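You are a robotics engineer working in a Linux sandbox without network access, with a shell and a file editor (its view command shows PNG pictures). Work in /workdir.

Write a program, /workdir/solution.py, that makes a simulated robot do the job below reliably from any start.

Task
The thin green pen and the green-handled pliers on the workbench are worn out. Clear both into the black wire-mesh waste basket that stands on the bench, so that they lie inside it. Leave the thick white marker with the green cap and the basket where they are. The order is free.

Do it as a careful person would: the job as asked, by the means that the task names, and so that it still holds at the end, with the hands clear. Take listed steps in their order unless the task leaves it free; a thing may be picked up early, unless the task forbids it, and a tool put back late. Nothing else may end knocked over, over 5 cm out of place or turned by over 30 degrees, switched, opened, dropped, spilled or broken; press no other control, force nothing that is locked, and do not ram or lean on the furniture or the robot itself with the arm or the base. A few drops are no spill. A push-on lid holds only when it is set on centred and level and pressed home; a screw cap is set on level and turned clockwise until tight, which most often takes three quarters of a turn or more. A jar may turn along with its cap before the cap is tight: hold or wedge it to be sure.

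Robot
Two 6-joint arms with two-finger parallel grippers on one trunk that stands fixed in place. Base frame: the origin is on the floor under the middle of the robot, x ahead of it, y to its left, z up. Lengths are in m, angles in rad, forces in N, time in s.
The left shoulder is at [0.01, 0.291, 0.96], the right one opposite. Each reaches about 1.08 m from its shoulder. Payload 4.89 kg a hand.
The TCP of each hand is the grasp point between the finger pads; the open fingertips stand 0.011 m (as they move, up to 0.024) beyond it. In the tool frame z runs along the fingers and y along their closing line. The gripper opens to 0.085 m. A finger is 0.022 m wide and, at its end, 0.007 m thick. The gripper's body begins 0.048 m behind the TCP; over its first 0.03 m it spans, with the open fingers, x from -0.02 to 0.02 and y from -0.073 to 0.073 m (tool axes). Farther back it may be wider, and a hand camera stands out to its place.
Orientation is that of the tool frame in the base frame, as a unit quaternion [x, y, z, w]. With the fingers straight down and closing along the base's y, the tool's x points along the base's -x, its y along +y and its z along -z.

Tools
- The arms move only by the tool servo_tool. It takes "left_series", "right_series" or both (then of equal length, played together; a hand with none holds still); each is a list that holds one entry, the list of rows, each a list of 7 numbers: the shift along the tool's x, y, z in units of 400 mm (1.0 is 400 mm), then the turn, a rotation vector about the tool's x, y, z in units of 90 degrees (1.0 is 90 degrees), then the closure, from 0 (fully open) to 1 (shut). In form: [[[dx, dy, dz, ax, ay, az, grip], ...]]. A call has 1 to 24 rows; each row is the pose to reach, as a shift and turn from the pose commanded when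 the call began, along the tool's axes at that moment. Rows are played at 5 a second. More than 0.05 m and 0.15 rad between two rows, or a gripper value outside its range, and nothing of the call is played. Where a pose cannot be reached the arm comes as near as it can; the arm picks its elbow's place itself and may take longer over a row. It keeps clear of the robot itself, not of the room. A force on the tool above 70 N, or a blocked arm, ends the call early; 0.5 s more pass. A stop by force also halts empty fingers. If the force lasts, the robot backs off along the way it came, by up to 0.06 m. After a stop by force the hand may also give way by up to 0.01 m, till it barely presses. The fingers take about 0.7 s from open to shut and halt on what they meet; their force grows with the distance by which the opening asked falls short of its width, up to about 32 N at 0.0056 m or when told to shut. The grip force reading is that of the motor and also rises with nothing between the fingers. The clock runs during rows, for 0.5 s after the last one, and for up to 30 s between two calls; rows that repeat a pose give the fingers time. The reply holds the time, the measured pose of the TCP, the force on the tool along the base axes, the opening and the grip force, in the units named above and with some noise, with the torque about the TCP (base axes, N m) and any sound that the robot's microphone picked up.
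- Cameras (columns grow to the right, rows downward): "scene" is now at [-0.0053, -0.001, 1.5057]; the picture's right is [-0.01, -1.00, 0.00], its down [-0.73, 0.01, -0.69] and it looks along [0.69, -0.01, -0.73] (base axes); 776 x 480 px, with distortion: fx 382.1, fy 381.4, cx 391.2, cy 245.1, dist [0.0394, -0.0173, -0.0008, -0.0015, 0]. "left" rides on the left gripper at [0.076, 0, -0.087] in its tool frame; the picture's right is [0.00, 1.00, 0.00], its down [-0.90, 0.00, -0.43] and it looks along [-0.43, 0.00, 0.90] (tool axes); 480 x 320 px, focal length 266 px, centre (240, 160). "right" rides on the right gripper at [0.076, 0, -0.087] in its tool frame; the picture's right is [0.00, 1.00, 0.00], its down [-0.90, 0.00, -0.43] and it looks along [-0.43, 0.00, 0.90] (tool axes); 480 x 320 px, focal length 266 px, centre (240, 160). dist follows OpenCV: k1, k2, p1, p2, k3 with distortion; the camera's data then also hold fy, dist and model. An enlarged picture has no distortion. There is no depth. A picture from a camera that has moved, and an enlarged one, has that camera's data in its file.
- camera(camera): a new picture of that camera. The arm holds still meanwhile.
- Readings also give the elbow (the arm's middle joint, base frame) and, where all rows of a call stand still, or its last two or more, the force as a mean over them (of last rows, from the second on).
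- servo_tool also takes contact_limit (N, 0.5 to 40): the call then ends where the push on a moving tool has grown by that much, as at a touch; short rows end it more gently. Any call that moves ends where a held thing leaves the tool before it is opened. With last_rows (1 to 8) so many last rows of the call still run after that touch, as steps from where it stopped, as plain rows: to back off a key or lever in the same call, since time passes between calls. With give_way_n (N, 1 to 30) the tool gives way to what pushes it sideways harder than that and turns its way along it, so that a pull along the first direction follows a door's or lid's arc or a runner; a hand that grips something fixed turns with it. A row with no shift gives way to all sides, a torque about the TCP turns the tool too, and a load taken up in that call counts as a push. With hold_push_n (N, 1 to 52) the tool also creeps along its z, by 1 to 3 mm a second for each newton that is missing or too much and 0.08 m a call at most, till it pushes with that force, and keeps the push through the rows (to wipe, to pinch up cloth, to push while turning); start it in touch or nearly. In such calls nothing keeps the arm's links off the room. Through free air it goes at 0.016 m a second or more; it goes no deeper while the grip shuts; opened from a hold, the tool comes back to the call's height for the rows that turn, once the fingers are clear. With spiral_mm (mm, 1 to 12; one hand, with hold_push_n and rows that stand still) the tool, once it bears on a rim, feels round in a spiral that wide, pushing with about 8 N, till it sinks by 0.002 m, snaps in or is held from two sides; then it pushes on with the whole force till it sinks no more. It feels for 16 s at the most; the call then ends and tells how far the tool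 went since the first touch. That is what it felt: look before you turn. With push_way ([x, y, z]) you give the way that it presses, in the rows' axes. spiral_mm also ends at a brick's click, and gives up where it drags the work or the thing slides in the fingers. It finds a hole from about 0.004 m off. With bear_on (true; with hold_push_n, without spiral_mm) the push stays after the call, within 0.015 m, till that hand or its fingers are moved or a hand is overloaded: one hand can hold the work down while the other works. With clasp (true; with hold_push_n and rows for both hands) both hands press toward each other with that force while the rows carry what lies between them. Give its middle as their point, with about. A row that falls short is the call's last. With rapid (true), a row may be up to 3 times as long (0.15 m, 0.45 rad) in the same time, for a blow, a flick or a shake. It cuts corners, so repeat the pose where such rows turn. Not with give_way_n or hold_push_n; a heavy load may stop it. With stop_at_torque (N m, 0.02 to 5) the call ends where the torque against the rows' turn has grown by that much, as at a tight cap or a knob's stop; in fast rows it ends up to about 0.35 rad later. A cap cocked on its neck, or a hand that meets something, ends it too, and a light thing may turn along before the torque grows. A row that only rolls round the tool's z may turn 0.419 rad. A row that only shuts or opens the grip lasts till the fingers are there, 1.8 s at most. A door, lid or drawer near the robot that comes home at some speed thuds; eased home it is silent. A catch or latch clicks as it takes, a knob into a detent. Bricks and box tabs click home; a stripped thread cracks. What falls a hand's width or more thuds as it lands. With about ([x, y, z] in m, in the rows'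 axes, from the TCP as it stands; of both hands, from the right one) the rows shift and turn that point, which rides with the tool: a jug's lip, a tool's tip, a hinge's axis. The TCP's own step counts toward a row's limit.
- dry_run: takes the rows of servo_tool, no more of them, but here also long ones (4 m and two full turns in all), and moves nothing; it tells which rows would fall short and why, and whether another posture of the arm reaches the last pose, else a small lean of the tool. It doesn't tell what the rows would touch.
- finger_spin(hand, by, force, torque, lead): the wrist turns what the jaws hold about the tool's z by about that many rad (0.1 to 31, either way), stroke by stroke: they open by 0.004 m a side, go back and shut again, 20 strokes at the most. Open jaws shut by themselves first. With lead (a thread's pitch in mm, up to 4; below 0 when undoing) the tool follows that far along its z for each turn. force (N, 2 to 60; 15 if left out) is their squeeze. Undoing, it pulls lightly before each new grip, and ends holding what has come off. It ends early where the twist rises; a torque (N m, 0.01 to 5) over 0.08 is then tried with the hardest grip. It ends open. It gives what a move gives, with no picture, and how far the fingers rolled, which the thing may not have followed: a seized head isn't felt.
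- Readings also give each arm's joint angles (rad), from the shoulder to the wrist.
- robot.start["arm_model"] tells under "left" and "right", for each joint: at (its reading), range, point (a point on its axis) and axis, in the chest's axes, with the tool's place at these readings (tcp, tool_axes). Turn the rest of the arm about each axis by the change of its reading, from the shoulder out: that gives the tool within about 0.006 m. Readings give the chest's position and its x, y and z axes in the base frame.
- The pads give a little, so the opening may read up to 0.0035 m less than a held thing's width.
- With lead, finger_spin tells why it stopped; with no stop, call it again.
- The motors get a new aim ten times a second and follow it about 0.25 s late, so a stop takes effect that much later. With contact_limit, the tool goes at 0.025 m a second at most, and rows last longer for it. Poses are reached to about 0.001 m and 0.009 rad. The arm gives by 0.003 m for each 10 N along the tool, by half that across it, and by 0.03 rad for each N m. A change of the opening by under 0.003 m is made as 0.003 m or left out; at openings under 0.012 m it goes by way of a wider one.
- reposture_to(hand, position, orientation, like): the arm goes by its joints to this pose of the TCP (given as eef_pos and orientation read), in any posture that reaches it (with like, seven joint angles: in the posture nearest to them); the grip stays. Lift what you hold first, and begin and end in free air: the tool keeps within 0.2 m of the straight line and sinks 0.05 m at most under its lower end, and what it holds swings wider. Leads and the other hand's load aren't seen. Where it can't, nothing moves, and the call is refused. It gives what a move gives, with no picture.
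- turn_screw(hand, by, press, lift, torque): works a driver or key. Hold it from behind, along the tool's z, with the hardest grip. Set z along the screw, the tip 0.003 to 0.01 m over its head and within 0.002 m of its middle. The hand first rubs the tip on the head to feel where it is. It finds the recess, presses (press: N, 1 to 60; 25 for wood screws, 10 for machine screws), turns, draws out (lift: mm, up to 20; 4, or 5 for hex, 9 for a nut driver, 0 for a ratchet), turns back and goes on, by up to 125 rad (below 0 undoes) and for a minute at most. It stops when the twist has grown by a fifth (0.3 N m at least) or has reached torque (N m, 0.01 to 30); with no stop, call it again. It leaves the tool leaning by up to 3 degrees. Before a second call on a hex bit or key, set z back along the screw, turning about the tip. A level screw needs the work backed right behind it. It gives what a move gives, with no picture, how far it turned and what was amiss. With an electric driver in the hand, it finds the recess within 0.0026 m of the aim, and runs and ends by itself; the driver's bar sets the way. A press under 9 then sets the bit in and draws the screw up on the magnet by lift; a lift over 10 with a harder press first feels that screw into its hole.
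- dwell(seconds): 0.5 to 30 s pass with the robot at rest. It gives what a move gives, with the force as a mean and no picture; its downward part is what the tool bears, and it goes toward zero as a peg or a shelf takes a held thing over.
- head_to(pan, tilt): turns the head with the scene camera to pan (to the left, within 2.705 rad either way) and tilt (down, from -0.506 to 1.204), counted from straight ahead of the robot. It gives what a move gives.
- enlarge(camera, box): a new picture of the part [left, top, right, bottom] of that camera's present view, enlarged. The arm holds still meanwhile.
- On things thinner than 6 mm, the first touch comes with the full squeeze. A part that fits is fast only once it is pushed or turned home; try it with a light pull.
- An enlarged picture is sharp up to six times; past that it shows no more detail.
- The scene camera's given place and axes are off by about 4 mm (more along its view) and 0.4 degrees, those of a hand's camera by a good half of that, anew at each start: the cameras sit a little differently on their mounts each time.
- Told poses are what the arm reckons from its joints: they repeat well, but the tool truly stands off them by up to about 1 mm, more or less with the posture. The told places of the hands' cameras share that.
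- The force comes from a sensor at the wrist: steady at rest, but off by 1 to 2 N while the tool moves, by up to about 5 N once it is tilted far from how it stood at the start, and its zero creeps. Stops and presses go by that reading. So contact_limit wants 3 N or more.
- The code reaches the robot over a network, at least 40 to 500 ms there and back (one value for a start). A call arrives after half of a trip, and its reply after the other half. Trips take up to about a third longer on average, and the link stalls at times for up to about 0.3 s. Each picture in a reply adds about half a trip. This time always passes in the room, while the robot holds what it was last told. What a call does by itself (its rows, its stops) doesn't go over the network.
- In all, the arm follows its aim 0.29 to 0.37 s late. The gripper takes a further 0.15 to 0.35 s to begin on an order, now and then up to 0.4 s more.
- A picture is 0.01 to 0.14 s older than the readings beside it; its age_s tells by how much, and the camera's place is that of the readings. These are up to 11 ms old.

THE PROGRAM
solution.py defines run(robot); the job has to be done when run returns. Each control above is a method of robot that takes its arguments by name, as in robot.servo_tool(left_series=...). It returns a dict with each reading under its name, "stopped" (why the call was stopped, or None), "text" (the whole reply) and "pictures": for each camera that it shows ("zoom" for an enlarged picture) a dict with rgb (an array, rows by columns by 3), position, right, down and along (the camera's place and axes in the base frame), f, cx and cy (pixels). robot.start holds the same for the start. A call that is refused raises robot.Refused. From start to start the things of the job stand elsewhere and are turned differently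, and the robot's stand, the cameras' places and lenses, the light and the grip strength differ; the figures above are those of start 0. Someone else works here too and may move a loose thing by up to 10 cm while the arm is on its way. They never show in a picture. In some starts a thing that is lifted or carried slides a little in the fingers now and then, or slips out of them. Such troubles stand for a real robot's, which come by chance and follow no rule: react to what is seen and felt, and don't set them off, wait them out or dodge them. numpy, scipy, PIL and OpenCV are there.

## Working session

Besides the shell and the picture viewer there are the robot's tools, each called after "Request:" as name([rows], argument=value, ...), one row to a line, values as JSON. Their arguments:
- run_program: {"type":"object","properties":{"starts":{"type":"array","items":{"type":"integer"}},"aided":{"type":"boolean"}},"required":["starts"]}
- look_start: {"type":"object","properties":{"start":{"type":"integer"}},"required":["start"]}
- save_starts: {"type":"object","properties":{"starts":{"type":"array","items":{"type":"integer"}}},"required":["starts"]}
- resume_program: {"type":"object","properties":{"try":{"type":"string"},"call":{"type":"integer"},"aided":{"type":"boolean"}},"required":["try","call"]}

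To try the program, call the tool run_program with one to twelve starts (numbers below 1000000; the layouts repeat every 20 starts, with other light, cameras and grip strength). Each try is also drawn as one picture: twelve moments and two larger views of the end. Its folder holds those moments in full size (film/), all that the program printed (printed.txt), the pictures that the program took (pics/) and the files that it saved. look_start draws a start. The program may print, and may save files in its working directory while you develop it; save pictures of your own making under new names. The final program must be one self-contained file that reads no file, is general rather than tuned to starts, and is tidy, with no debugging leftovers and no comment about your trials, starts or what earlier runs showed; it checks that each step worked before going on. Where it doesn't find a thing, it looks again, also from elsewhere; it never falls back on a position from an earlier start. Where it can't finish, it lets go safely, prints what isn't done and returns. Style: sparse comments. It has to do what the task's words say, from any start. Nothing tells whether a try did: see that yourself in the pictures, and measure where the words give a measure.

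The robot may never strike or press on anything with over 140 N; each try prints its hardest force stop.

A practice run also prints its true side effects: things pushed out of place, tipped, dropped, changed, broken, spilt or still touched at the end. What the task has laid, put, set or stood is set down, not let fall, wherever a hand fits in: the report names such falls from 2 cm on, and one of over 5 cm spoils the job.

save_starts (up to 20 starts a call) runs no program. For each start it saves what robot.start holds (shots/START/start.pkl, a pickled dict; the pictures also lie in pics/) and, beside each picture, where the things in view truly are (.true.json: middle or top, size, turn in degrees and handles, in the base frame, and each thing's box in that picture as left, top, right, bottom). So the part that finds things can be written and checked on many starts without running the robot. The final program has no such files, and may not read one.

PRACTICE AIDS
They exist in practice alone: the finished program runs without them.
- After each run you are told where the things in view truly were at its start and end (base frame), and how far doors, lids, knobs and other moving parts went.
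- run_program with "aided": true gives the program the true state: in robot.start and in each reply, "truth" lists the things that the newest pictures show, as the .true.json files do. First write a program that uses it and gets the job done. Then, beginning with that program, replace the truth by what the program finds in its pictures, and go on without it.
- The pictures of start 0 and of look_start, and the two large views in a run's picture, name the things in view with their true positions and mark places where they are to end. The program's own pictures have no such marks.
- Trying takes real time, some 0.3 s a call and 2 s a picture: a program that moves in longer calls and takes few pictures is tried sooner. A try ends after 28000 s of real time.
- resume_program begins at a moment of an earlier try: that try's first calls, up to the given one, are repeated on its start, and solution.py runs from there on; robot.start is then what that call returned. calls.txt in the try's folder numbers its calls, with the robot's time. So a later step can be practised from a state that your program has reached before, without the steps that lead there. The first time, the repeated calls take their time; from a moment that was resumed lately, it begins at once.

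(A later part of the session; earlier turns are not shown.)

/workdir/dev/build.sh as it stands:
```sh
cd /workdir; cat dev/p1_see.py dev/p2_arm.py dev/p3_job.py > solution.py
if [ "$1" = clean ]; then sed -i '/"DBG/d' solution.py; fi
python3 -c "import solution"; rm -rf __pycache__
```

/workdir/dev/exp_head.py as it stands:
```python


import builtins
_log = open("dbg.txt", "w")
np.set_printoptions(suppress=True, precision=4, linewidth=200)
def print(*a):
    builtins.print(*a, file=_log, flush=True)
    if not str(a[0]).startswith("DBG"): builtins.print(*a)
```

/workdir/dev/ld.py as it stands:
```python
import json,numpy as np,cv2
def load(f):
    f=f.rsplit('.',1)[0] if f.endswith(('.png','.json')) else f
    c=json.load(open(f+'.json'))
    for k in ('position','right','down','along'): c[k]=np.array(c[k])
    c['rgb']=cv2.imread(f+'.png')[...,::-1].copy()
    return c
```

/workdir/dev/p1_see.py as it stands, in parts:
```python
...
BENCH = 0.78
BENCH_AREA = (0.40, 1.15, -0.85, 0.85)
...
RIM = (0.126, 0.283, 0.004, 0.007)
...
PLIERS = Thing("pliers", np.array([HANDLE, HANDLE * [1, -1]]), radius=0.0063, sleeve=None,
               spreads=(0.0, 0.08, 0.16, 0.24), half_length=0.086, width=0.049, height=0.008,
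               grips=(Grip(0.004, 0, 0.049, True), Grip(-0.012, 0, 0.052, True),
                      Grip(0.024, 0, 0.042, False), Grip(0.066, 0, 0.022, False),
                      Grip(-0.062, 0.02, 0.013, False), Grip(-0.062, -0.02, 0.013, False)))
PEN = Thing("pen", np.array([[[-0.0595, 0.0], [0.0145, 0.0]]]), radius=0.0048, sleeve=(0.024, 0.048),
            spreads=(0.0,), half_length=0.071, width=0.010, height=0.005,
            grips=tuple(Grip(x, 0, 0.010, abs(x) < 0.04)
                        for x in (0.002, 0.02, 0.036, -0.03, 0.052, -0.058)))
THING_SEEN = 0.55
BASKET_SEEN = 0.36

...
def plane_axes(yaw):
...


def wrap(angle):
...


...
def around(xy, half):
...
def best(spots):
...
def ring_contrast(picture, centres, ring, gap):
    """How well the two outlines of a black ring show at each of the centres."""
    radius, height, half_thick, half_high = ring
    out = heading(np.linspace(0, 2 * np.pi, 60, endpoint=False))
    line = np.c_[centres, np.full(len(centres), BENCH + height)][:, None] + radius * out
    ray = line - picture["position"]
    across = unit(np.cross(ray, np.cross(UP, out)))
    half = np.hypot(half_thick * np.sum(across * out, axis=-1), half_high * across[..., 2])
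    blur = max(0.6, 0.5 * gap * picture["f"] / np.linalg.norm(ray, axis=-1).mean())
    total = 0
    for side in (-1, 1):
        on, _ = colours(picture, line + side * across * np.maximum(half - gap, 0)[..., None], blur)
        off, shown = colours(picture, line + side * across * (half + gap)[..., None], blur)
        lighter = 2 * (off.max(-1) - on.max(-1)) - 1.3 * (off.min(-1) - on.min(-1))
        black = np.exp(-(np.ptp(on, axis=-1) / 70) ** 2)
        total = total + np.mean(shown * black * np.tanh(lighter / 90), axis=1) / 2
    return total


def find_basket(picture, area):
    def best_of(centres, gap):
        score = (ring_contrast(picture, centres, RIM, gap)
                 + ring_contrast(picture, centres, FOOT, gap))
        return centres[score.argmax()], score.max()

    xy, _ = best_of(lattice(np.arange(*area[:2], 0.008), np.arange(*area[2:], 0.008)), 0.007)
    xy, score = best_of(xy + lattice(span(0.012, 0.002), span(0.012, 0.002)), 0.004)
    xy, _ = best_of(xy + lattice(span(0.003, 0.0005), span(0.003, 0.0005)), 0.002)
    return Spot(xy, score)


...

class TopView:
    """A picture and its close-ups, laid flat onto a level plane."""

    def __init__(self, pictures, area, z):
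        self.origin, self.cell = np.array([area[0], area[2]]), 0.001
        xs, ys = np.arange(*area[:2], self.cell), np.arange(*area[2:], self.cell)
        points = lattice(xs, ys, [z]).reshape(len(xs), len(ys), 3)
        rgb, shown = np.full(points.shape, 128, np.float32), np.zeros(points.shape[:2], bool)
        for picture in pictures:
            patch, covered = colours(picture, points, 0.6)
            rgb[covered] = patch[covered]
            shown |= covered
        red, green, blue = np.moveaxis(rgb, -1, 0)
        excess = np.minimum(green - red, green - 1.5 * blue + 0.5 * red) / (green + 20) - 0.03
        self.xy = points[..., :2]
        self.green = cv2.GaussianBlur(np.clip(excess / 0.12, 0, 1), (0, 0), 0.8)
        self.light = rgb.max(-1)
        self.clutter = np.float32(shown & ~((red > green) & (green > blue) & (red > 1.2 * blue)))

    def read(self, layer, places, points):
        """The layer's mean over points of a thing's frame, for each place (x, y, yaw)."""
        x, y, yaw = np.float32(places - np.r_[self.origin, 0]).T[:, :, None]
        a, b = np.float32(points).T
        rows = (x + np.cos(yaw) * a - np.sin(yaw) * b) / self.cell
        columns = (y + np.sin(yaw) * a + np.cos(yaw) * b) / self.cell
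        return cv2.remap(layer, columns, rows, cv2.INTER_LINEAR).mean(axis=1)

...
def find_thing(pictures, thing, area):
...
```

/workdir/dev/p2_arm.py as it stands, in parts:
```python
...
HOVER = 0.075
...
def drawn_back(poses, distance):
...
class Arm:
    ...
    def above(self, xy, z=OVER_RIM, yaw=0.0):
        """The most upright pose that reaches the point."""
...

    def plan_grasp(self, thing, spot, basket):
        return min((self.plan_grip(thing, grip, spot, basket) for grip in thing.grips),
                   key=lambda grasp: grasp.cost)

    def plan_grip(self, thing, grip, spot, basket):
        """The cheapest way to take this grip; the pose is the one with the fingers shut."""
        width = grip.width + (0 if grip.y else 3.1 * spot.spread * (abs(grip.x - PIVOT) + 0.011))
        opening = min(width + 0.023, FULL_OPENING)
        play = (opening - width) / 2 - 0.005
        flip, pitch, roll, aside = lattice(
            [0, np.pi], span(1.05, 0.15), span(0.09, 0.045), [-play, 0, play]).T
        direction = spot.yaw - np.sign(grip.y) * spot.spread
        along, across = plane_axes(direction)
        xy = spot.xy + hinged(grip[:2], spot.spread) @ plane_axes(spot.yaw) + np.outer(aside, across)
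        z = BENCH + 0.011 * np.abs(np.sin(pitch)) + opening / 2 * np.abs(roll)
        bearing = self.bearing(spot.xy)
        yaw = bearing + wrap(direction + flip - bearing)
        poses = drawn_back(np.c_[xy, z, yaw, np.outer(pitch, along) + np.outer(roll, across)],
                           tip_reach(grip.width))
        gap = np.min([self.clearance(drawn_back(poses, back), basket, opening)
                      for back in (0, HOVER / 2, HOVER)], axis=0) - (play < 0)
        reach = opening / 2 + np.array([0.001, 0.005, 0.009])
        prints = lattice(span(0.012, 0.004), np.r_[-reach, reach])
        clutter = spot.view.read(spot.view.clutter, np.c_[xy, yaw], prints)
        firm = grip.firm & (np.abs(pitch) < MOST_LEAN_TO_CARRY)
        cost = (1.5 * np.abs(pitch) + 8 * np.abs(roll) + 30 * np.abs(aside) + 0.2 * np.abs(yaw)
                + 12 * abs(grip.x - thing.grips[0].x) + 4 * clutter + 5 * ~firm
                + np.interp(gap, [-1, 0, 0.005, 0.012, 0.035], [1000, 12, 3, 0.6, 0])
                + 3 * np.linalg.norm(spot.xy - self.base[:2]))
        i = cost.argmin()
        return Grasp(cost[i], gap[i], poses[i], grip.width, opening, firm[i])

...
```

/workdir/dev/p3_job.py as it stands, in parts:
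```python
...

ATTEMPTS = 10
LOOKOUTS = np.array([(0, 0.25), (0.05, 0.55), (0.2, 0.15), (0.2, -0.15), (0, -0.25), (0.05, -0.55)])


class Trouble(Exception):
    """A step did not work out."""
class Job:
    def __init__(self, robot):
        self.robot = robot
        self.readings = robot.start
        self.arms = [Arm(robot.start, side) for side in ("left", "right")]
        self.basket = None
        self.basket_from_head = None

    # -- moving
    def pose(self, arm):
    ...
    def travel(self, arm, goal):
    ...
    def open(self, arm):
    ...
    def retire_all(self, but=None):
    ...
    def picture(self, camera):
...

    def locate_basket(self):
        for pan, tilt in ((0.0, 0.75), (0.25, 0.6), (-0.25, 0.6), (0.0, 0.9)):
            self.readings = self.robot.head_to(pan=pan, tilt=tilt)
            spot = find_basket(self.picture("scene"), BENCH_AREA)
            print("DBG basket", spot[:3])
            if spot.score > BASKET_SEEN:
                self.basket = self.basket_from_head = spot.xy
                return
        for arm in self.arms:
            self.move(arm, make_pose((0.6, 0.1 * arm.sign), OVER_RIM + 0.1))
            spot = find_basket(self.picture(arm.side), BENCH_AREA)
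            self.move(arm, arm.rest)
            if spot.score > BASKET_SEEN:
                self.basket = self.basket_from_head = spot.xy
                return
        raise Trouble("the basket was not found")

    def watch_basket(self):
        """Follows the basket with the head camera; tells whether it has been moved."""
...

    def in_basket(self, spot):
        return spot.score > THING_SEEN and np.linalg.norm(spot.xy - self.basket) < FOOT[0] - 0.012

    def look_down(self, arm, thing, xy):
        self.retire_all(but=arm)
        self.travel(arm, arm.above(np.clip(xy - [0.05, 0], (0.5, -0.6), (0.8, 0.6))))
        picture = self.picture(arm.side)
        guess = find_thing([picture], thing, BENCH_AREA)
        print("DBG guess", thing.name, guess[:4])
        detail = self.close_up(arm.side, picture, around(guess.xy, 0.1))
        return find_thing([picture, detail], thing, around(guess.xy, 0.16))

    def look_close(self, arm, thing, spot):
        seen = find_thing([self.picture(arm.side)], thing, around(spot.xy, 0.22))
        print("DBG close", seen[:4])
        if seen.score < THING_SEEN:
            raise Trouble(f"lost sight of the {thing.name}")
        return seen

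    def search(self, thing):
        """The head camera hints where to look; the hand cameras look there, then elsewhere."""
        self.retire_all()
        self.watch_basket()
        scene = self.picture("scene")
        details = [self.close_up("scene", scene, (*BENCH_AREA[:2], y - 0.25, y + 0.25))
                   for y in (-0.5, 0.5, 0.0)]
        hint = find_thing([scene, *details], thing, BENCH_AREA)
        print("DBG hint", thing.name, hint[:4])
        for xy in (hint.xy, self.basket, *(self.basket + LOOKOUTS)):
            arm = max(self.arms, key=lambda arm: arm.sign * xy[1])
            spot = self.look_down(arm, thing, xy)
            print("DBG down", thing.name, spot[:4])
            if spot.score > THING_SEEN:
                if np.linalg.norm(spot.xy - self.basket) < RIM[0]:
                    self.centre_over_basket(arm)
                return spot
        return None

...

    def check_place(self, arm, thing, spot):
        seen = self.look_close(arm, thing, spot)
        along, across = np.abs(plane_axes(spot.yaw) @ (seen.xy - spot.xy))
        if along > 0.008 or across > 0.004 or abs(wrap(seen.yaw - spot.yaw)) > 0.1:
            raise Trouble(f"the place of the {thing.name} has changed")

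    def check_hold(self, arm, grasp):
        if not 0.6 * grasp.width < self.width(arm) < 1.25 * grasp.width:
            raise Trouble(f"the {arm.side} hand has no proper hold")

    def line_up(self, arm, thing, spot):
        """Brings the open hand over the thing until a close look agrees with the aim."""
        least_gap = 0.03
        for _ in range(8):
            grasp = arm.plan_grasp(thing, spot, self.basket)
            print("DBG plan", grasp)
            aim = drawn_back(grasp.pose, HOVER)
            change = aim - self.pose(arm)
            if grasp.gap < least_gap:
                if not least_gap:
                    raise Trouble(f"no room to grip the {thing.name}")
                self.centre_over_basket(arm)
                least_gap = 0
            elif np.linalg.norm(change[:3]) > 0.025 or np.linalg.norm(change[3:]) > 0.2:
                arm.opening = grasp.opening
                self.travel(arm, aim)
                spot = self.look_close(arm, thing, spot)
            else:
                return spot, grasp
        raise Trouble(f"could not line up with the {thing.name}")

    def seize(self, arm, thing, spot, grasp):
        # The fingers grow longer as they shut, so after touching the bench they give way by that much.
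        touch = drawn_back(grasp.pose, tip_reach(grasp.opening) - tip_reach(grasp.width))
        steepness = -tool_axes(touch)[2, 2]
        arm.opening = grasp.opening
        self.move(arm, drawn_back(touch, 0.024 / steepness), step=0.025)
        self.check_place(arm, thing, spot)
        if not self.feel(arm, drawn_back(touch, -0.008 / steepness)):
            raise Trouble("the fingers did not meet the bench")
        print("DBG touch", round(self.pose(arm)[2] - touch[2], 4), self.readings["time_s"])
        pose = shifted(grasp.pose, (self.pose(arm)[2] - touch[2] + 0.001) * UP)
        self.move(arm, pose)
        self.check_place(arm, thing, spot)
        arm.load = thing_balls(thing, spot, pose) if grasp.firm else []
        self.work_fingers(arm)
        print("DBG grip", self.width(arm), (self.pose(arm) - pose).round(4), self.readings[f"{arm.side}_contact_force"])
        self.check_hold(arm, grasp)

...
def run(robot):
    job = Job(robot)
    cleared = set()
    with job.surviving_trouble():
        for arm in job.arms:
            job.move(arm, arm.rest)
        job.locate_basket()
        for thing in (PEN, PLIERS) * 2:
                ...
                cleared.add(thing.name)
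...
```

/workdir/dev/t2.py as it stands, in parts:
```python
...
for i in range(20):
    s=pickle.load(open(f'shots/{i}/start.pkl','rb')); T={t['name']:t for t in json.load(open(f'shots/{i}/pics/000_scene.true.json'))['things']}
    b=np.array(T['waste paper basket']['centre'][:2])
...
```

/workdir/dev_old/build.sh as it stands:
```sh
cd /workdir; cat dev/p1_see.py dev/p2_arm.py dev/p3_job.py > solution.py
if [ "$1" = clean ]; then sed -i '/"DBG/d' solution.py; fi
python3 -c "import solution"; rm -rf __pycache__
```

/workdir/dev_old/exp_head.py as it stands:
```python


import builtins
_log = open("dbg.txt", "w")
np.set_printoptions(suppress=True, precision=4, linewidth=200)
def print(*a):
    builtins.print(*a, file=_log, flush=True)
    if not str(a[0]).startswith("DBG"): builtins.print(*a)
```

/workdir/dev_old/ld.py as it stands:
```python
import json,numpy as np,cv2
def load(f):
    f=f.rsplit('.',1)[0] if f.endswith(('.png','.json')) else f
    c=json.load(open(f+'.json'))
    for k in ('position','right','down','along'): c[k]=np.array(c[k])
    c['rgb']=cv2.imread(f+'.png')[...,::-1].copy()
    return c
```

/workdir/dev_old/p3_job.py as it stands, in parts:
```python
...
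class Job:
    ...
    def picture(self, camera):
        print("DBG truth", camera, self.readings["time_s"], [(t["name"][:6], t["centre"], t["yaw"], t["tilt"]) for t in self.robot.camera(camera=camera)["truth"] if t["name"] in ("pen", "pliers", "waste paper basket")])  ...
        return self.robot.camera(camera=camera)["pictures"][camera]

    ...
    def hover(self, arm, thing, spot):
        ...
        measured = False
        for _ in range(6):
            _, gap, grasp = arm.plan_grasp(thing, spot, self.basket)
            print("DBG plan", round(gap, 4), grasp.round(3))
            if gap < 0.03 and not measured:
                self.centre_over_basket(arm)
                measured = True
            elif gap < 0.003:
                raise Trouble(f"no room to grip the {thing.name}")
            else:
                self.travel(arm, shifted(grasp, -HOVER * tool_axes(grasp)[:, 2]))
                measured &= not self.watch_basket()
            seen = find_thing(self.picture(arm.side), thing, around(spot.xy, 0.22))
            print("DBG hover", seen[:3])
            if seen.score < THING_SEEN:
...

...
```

View /workdir/runs/009_start3/film.png

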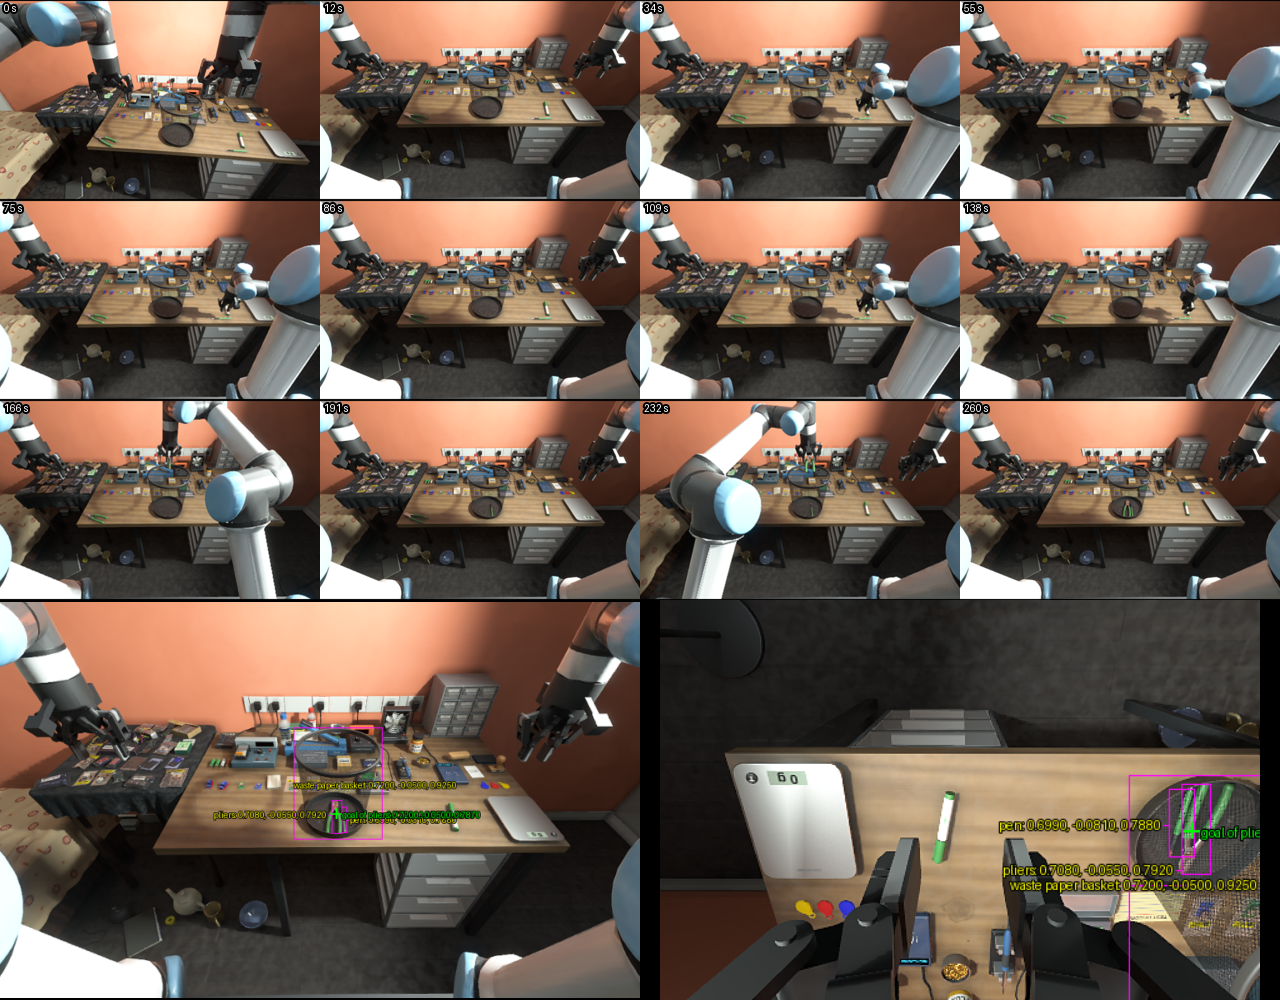

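```bash
cd /workdir && cat > dev/layers.py <<'E'
import sys; sys.path.insert(0,'dev')
from p1_see import *; from ld import load
rows=[]
for a in sys.argv[1:]:
    f,n=a.split(':'); th=PEN if n=='pen' else PLIERS
    p=load(f); r=find_thing([p],th,BENCH_AREA); v=TopView([p],around(r.xy,.1),BENCH+th.height)
    up=lambda x:cv2.cvtColor(cv2.resize(np.uint8(x*255),(320,320)),cv2.COLOR_GRAY2BGR)
    rows.append(np.hstack([cv2.resize(p['rgb'][...,::-1],(480,320)),up(v.green),up(v.clutter)])); print(f,r[:4])
cv2.imwrite('dev/a.png',np.vstack(rows))
E
ls runs/009_start3/pics/*right.png | head -5; ls runs/009_start2/pics/*{right,left}.png;  ls runs/009_start1/pics/*{right,left}.png
```

```text
runs/009_start3/pics/000_right.png
runs/009_start3/pics/013_right.png
runs/009_start3/pics/017_right.png
runs/009_start3/pics/021_right.png
runs/009_start3/pics/024_right.png
runs/009_start2/pics/000_left.png
runs/009_start2/pics/000_right.png
runs/009_start2/pics/013_right.png
runs/009_start2/pics/017_right.png
runs/009_start2/pics/019_right.png
runs/009_start2/pics/023_right.png
runs/009_start2/pics/032_right.png
runs/009_start2/pics/043_right.png
runs/009_start2/pics/054_left.png
runs/009_start2/pics/058_left.png
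runs/009_start2/pics/060_left.png
runs/009_start2/pics/071_left.png
runs/009_start2/pics/075_left.png
runs/009_start2/pics/077_left.png
runs/009_start2/pics/081_left.png
runs/009_start2/pics/090_left.png
runs/009_start2/pics/100_left.png
runs/009_start1/pics/000_left.png
runs/009_start1/pics/000_right.png
runs/009_start1/pics/013_right.png
runs/009_start1/pics/017_right.png
runs/009_start1/pics/019_right.png
runs/009_start1/pics/023_right.png
runs/009_start1/pics/032_right.png
runs/009_start1/pics/043_right.png
runs/009_start1/pics/054_left.png
runs/009_start1/pics/058_left.png
runs/009_start1/pics/060_left.png
runs/009_start1/pics/064_left.png
runs/009_start1/pics/073_left.png
runs/009_start1/pics/083_left.png
```

```bash
cd /workdir && python3 dev/layers.py runs/009_start3/pics/017_right:pen runs/009_start2/pics/023_right:pen runs/009_start2/pics/081_left:pl runs/009_start1/pics/083_left:pl runs/009_start1/pics/073_left:pl
```

```text
runs/009_start3/pics/017_right (array([ 0.617039  , -0.41908562]), np.float32(0.802665), np.float64(1.5770627893946125), np.float64(0.0))
runs/009_start2/pics/023_right (array([ 0.65343092, -0.20090547]), np.float32(0.6985159), np.float64(-0.5848652381980166), np.float64(0.0))
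runs/009_start2/pics/081_left (array([0.67808936, 0.35610841]), np.float32(0.638575), np.float64(-1.3829969389957475), np.float64(0.0105))
runs/009_start1/pics/083_left (array([0.75525, 0.06075]), np.float32(0.6673006), np.float64(0.007000000000000117), np.float64(0.0))
runs/009_start1/pics/073_left (array([0.71941417, 0.11983283]), np.float32(0.5411816), np.float64(-3.021326190990077), np.float64(0.0395))
```

View /workdir/dev/a.png

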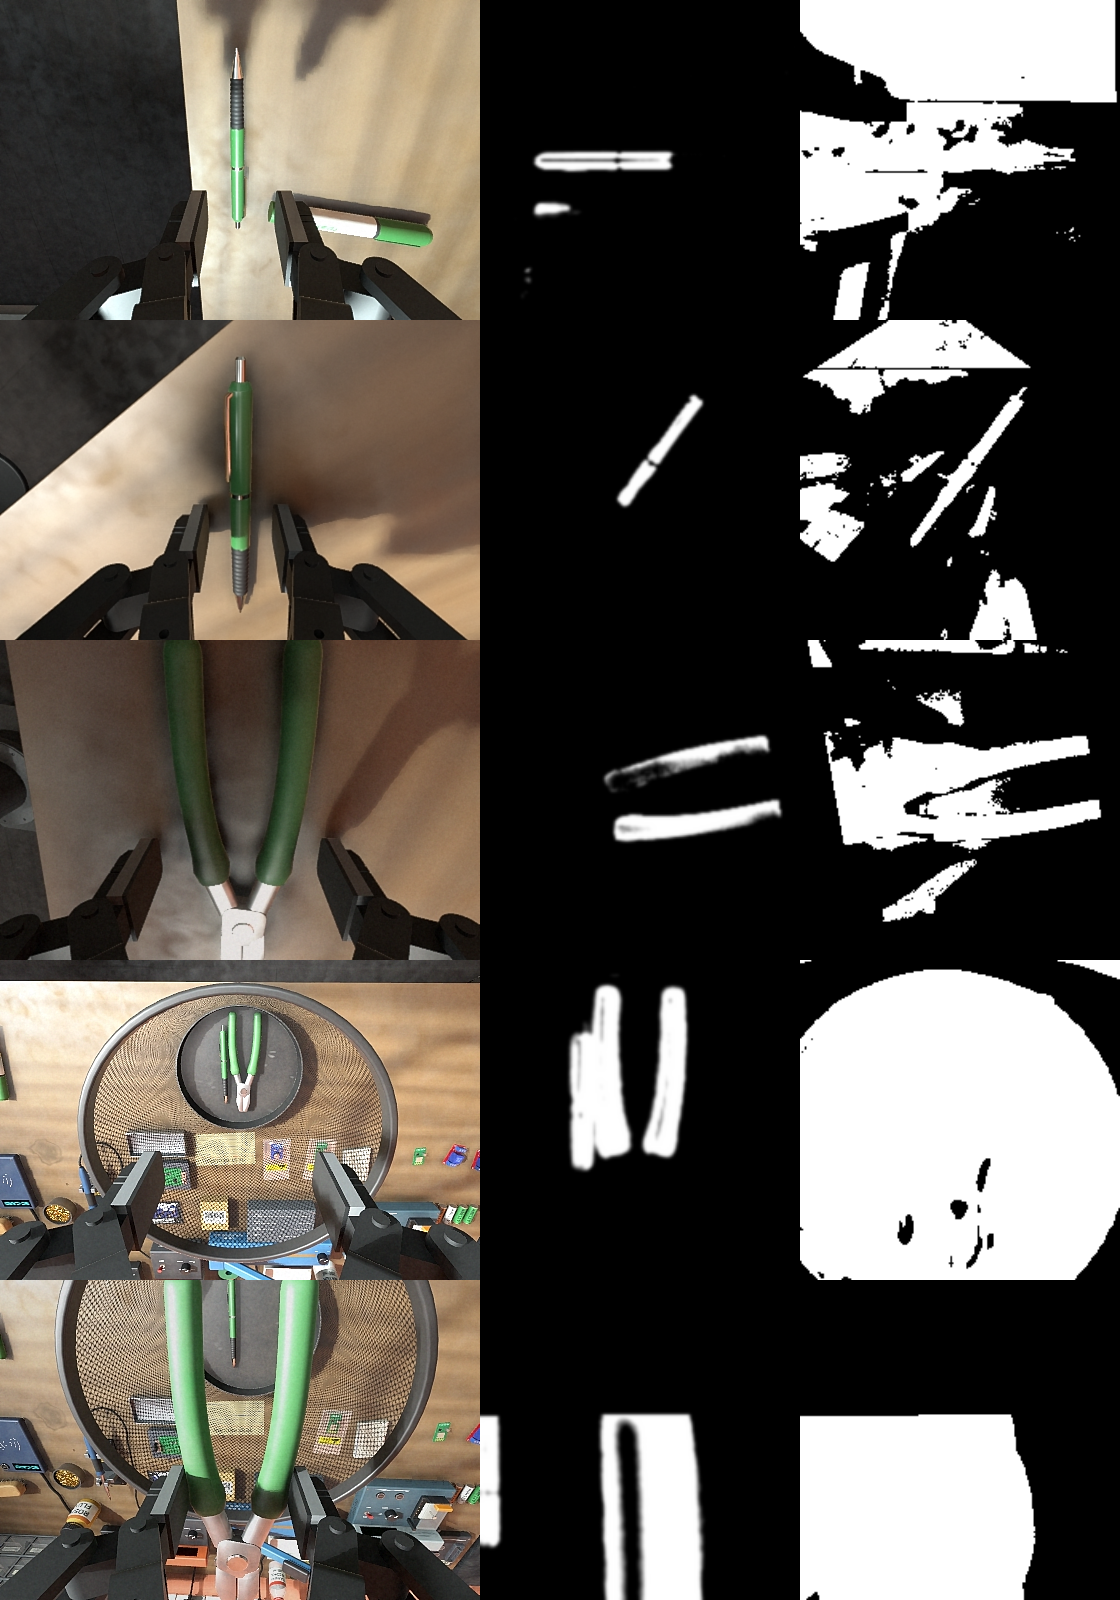

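```bash
cd /workdir && python3 - <<'E'
s=open('dev/p1_see.py').read()
a=s.index("        red, green, blue = np.moveaxis(rgb"); b=s.index("    def read(self")
s=s[:a]+'''        self.xy = points[..., :2]
        self.green, self.light, self.clutter = greenness(rgb), rgb.max(-1), clutter(rgb) * shown

'''+s[b:]
s=s.replace('''class TopView:''','''def greenness(rgb):
    red, green, blue = np.moveaxis(rgb, -1, 0)
    over_grey = green - (red + blue) / 2
    over_yellow = 2.04 * green - 2 * red
    over_teal = green - 1.5 * blue + 0.5 * red
    excess = np.minimum.reduce([over_grey, over_yellow, over_teal]) / (green + 20)
    return cv2.GaussianBlur(np.clip((excess - 0.03) / 0.12, 0, 1), (0, 0), 0.8)


def clutter(rgb):
    """What is not the colour of wood and, unlike glare, has sharp edges."""
    red, green, blue = np.moveaxis(rgb, -1, 0)
    wood = (red > green) & (green > blue) & (red > 1.2 * blue)
    steps = cv2.morphologyEx(np.log(rgb + 20), cv2.MORPH_GRADIENT, np.ones((3, 3))).max(-1)
    disc = cv2.getStructuringElement(cv2.MORPH_ELLIPSE, (13, 13))
    return np.float32(~wood & (cv2.dilate(steps, disc) > 0.2))


class TopView:''')
open('dev/p1_see.py','w').write(s)

s=open('dev/p2_arm.py').read()
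s=s.replace('''    def plan_grasp(self, thing, spot, basket):
        return min((self.plan_grip(thing, grip, spot, basket) for grip in thing.grips),''','''    def plan_grasp(self, thing, spot, basket, yaw_now=0.0):
        return min((self.plan_grip(grip, spot, basket, yaw_now) for grip in thing.grips),''')
s=s.replace("def plan_grip(self, thing, grip, spot, basket):","def plan_grip(self, grip, spot, basket, yaw_now):")
s=s.replace('''        clutter = spot.view.read(''','''        blocked = spot.view.read(''')
s=s.replace('''30 * np.abs(aside) + 0.2 * np.abs(yaw)
                + 12 * abs(grip.x - thing.grips[0].x) + 4 * clutter + 5 * ~firm
''','''30 * np.abs(aside) + 15 * abs(grip.x)
                + 0.1 * np.abs(yaw) + 0.15 * np.abs(yaw - yaw_now) + 4 * blocked + 5 * ~firm
''')
open('dev/p2_arm.py','w').write(s)

s=open('dev/p3_job.py').read()
s=s.replace("        self.basket_from_head = None\n","")
a=s.index("    def locate_basket"); b=s.index("    def in_basket")
s=s[:a]+'''    def glance_at_basket(self):
        """Places the basket roughly with the head camera, from other angles if need be."""
        spots = []
        for pan, tilt in ((0.0, 0.75), (0.25, 0.6), (-0.25, 0.6), (0.0, 0.9)):
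            self.readings = self.robot.head_to(pan=pan, tilt=tilt)
            spots.append(find_basket(self.picture("scene"), BENCH_AREA))
            print("DBG basket", spots[-1][:2])
            if spots[-1].score > BASKET_SEEN:
                break
        self.basket = best(spots).xy

    def centre_over_basket(self, arm):
        """Brings the hand over the basket and measures the basket's place with the hand camera."""
        for _ in range(4):
            self.travel(arm, arm.above(np.clip(self.basket, *VIEWPOINTS)))
            spot = find_basket(self.picture(arm.side), around(self.pose(arm), 0.16))
            print("DBG over", spot[:2])
            shift = np.linalg.norm(spot.xy - self.basket)
            if spot.score < BASKET_SEEN and shift > 0.01:
                self.glance_at_basket()
                continue
            self.basket = spot.xy
            if shift < 0.03:
                return
        raise Trouble("the basket does not show under the hand")

'''+s[b:]
s=s.replace("(0.5, -0.6), (0.8, 0.6))))","*VIEWPOINTS)))").replace("ATTEMPTS = 10\n","ATTEMPTS = 10\nVIEWPOINTS = (0.5, -0.6), (0.82, 0.6)\n")
s=s.replace('''        print("DBG close", seen[:4])
        if seen.score < THING_SEEN:
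            raise Trouble(f"lost sight of the {thing.name}")
        return seen
''','''        print("DBG close", seen[:4])
        along, across = np.abs(plane_axes(spot.yaw) @ (seen.xy - spot.xy))
        moved = along > 0.014 or across > 0.005 or abs(wrap(seen.yaw - spot.yaw)) > 0.12
        if moved and seen.score < THING_SEEN:
            raise Trouble(f"lost sight of the {thing.name}")
        return seen, moved

    def arm_near(self, xy):
        return max(self.arms, key=lambda arm: arm.sign * xy[1])
''').replace('''    def look_close(self, arm, thing, spot):
''','''    def look_close(self, arm, thing, spot):
        """Where the thing is now, and whether that is away from the spot."""
''')
s=s.replace('''        self.retire_all()
        self.watch_basket()
''','''        self.retire_all()
''')
s=s.replace('''        for xy in (hint.xy, self.basket, *(self.basket + LOOKOUTS)):
            arm = max(self.arms, key=lambda arm: arm.sign * xy[1])
            spot = self.look_down(arm, thing, xy)
''','''        self.centre_over_basket(self.arm_near(hint.xy))
        for xy in (hint.xy, self.basket, *(self.basket + LOOKOUTS)):
            spot = self.look_down(self.arm_near(xy), thing, xy)
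''').replace('''                if np.linalg.norm(spot.xy - self.basket) < RIM[0]:
                    self.centre_over_basket(arm)
''','')
a=s.index("    def check_place"); b=s.index("    def check_hold")
s=s[:a]+'''    def check_place(self, arm, thing, spot):
        seen, moved = self.look_close(arm, thing, spot)
        if moved:
            raise Trouble(f"the place of the {thing.name} has changed")
        return seen

'''+s[b:]
a=s.index("        least_gap = 0.03"); b=s.index("        raise Trouble(f\"could not line up")
s=s[:a]+'''        for _ in range(6):
            here = self.pose(arm)
            grasp = arm.plan_grasp(thing, spot, self.basket, here[3])
            print("DBG plan", grasp)
            if grasp.gap < 0:
                raise Trouble(f"no room to grip the {thing.name}")
            aim = drawn_back(grasp.pose, HOVER)
            if np.linalg.norm((aim - here)[:3]) < 0.025 and np.linalg.norm((aim - here)[3:]) < 0.2:
                return spot, grasp
            arm.opening = grasp.opening
            self.travel(arm, aim)
            spot, _ = self.look_close(arm, thing, spot)
'''+s[b:]
s=s.replace('''        self.check_place(arm, thing, spot)
        arm.load =''','''        spot = self.check_place(arm, thing, spot)
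        arm.load =''')
s=s.replace("job.locate_basket()","job.glance_at_basket()")
open('dev/p3_job.py','w').write(s)
E
python3 dev/layers.py runs/009_start3/pics/017_right:pen runs/009_start3/pics/013_right:pen runs/009_start2/pics/081_left:pl 
cat > /tmp/d.py <<'E'
import sys,json,pickle,time,glob; sys.path.insert(0,'dev')
import numpy as np
from ld import load
src=open('dev/p1_see.py').read()
V={'abs':'lighter / 90','rel':'lighter / (0.45 * off.max(-1) + 20)','img':'lighter / (0.8 * picture["rgb"].mean() + 5)'}
data=[]
for i in range(40):
    s=pickle.load(open(f'shots/{i}/start.pkl','rb')); T={t['name']:t for t in json.load(open(f'shots/{i}/pics/000_scene.true.json'))['things']}
    data.append((s['pictures']['scene'],T['waste paper basket']['centre']))
data.append((load(sorted(glob.glob('runs/009_start2/pics/*scene.png'))[1]),(.72,.05)))
for k,e in V.items():
    g={}; exec(src.replace('lighter / 90',e),g); R=[]
    for p,c in data:
        b=g['find_basket'](p,g['around'](c,.06))
        f=max(g['find_basket'](p,(.4,1.15,-.85,c[1]-.06)).score,g['find_basket'](p,(.4,1.15,c[1]+.06,.85)).score)
        R.append((b.score,f,np.linalg.norm(b.xy-c[:2])))
    R=np.array(R); print(k,np.sort(R[:,0])[:4].round(2),np.sort(R[:,1])[-3:].round(2),(R[:,0]/R[:,1]).min().round(2),R[:,2].max().round(3),R[-1].round(2))
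E
python3 /tmp/d.py
```

```text
runs/009_start3/pics/017_right (array([ 0.6175, -0.42  ]), np.float32(0.7941672), np.float64(1.5707963267948966), np.float64(0.0))
runs/009_start3/pics/013_right (array([ 0.6195, -0.414 ]), np.float32(0.8391801), np.float64(1.5697963267948962), np.float64(0.0))
runs/009_start2/pics/081_left (array([0.67808936, 0.35860841]), np.float32(0.7899842), np.float64(-1.3829969389957475), np.float64(0.0105))
abs [0.38 0.45 0.55 0.58] [0.26 0.27 0.27] 1.71 0.022 [0.38 0.22 0.02]
rel [0.51 0.55 0.64 0.64] [0.28 0.29 0.32] 2.13 0.022 [0.51 0.24 0.02]
img [0.42 0.46 0.57 0.58] [0.27 0.27 0.32] 1.73 0.022 [0.42 0.24 0.02]
```

View /workdir/dev/a.png

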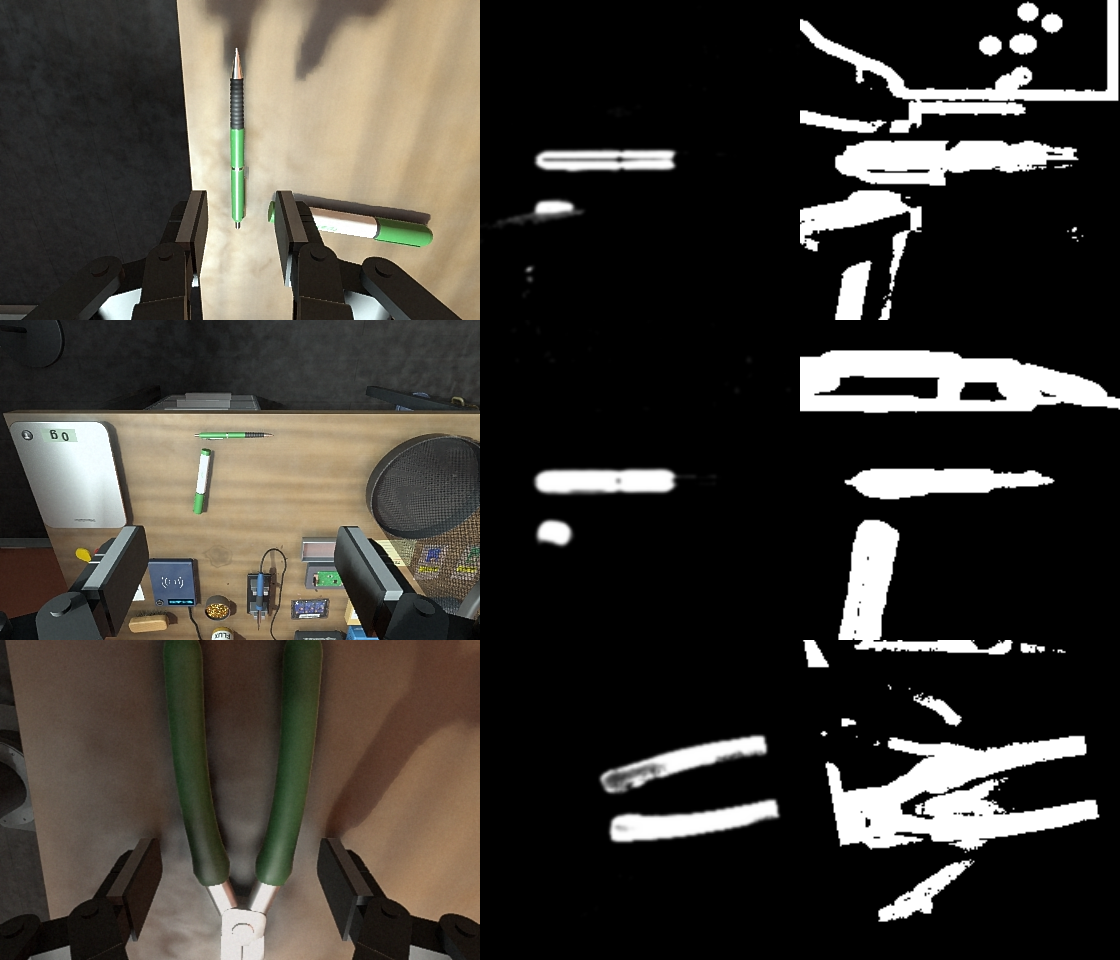

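```bash
cd /workdir && python3 - <<'E'
s=open('dev/p1_see.py').read()
s=s.replace('''        total = total + np.mean(shown * black * np.tanh(lighter / 90), axis=1) / 2
''','''        contrast = np.tanh(lighter / (0.45 * off.max(-1) + 20))
        total = total + np.mean(shown * black * contrast, axis=1) / 2
''').replace("BASKET_SEEN = 0.36","BASKET_SEEN = 0.42")
open('dev/p1_see.py','w').write(s)
E
sh dev/build.sh; cat dev/exp_head.py >> solution.py
cat > dev/stat.py <<'E'
import sys,re,collections
for f in sys.argv[1:]:
    D=collections.defaultdict(list); notes=[]
    for l in open(f):
        l=re.sub(r'np\.float\d+|array|[()\[\]\',]|DBG ',' ',l.rstrip()); w=l.split(); k=w[0]
        if k in('basket','over','close'): D[k].append(float(w[3]))
        elif k in('hint','guess','down'): D[k].append(float(w[4]))
        elif k in('touch','grip'): D[k].append(float(w[1])*10)
        elif k=='low':
            if w[1]!='None': notes.append(' '.join(w)[:75])
        elif k in('plan','release') or l.endswith('in the basket'): pass
        elif k=='at': notes[-1]+=' @'+w[1]+' z '+w[4]+'/'+w[10]
        else: notes.append(' '.join(w)[:70])
    print(f.split('/')[1],' | '.join(k+' '+' '.join(f'{x*100:.0f}' for x in v) for k,v in D.items()))
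    for n in notes: print('     ',n)
E
```

```text
(no output)
```

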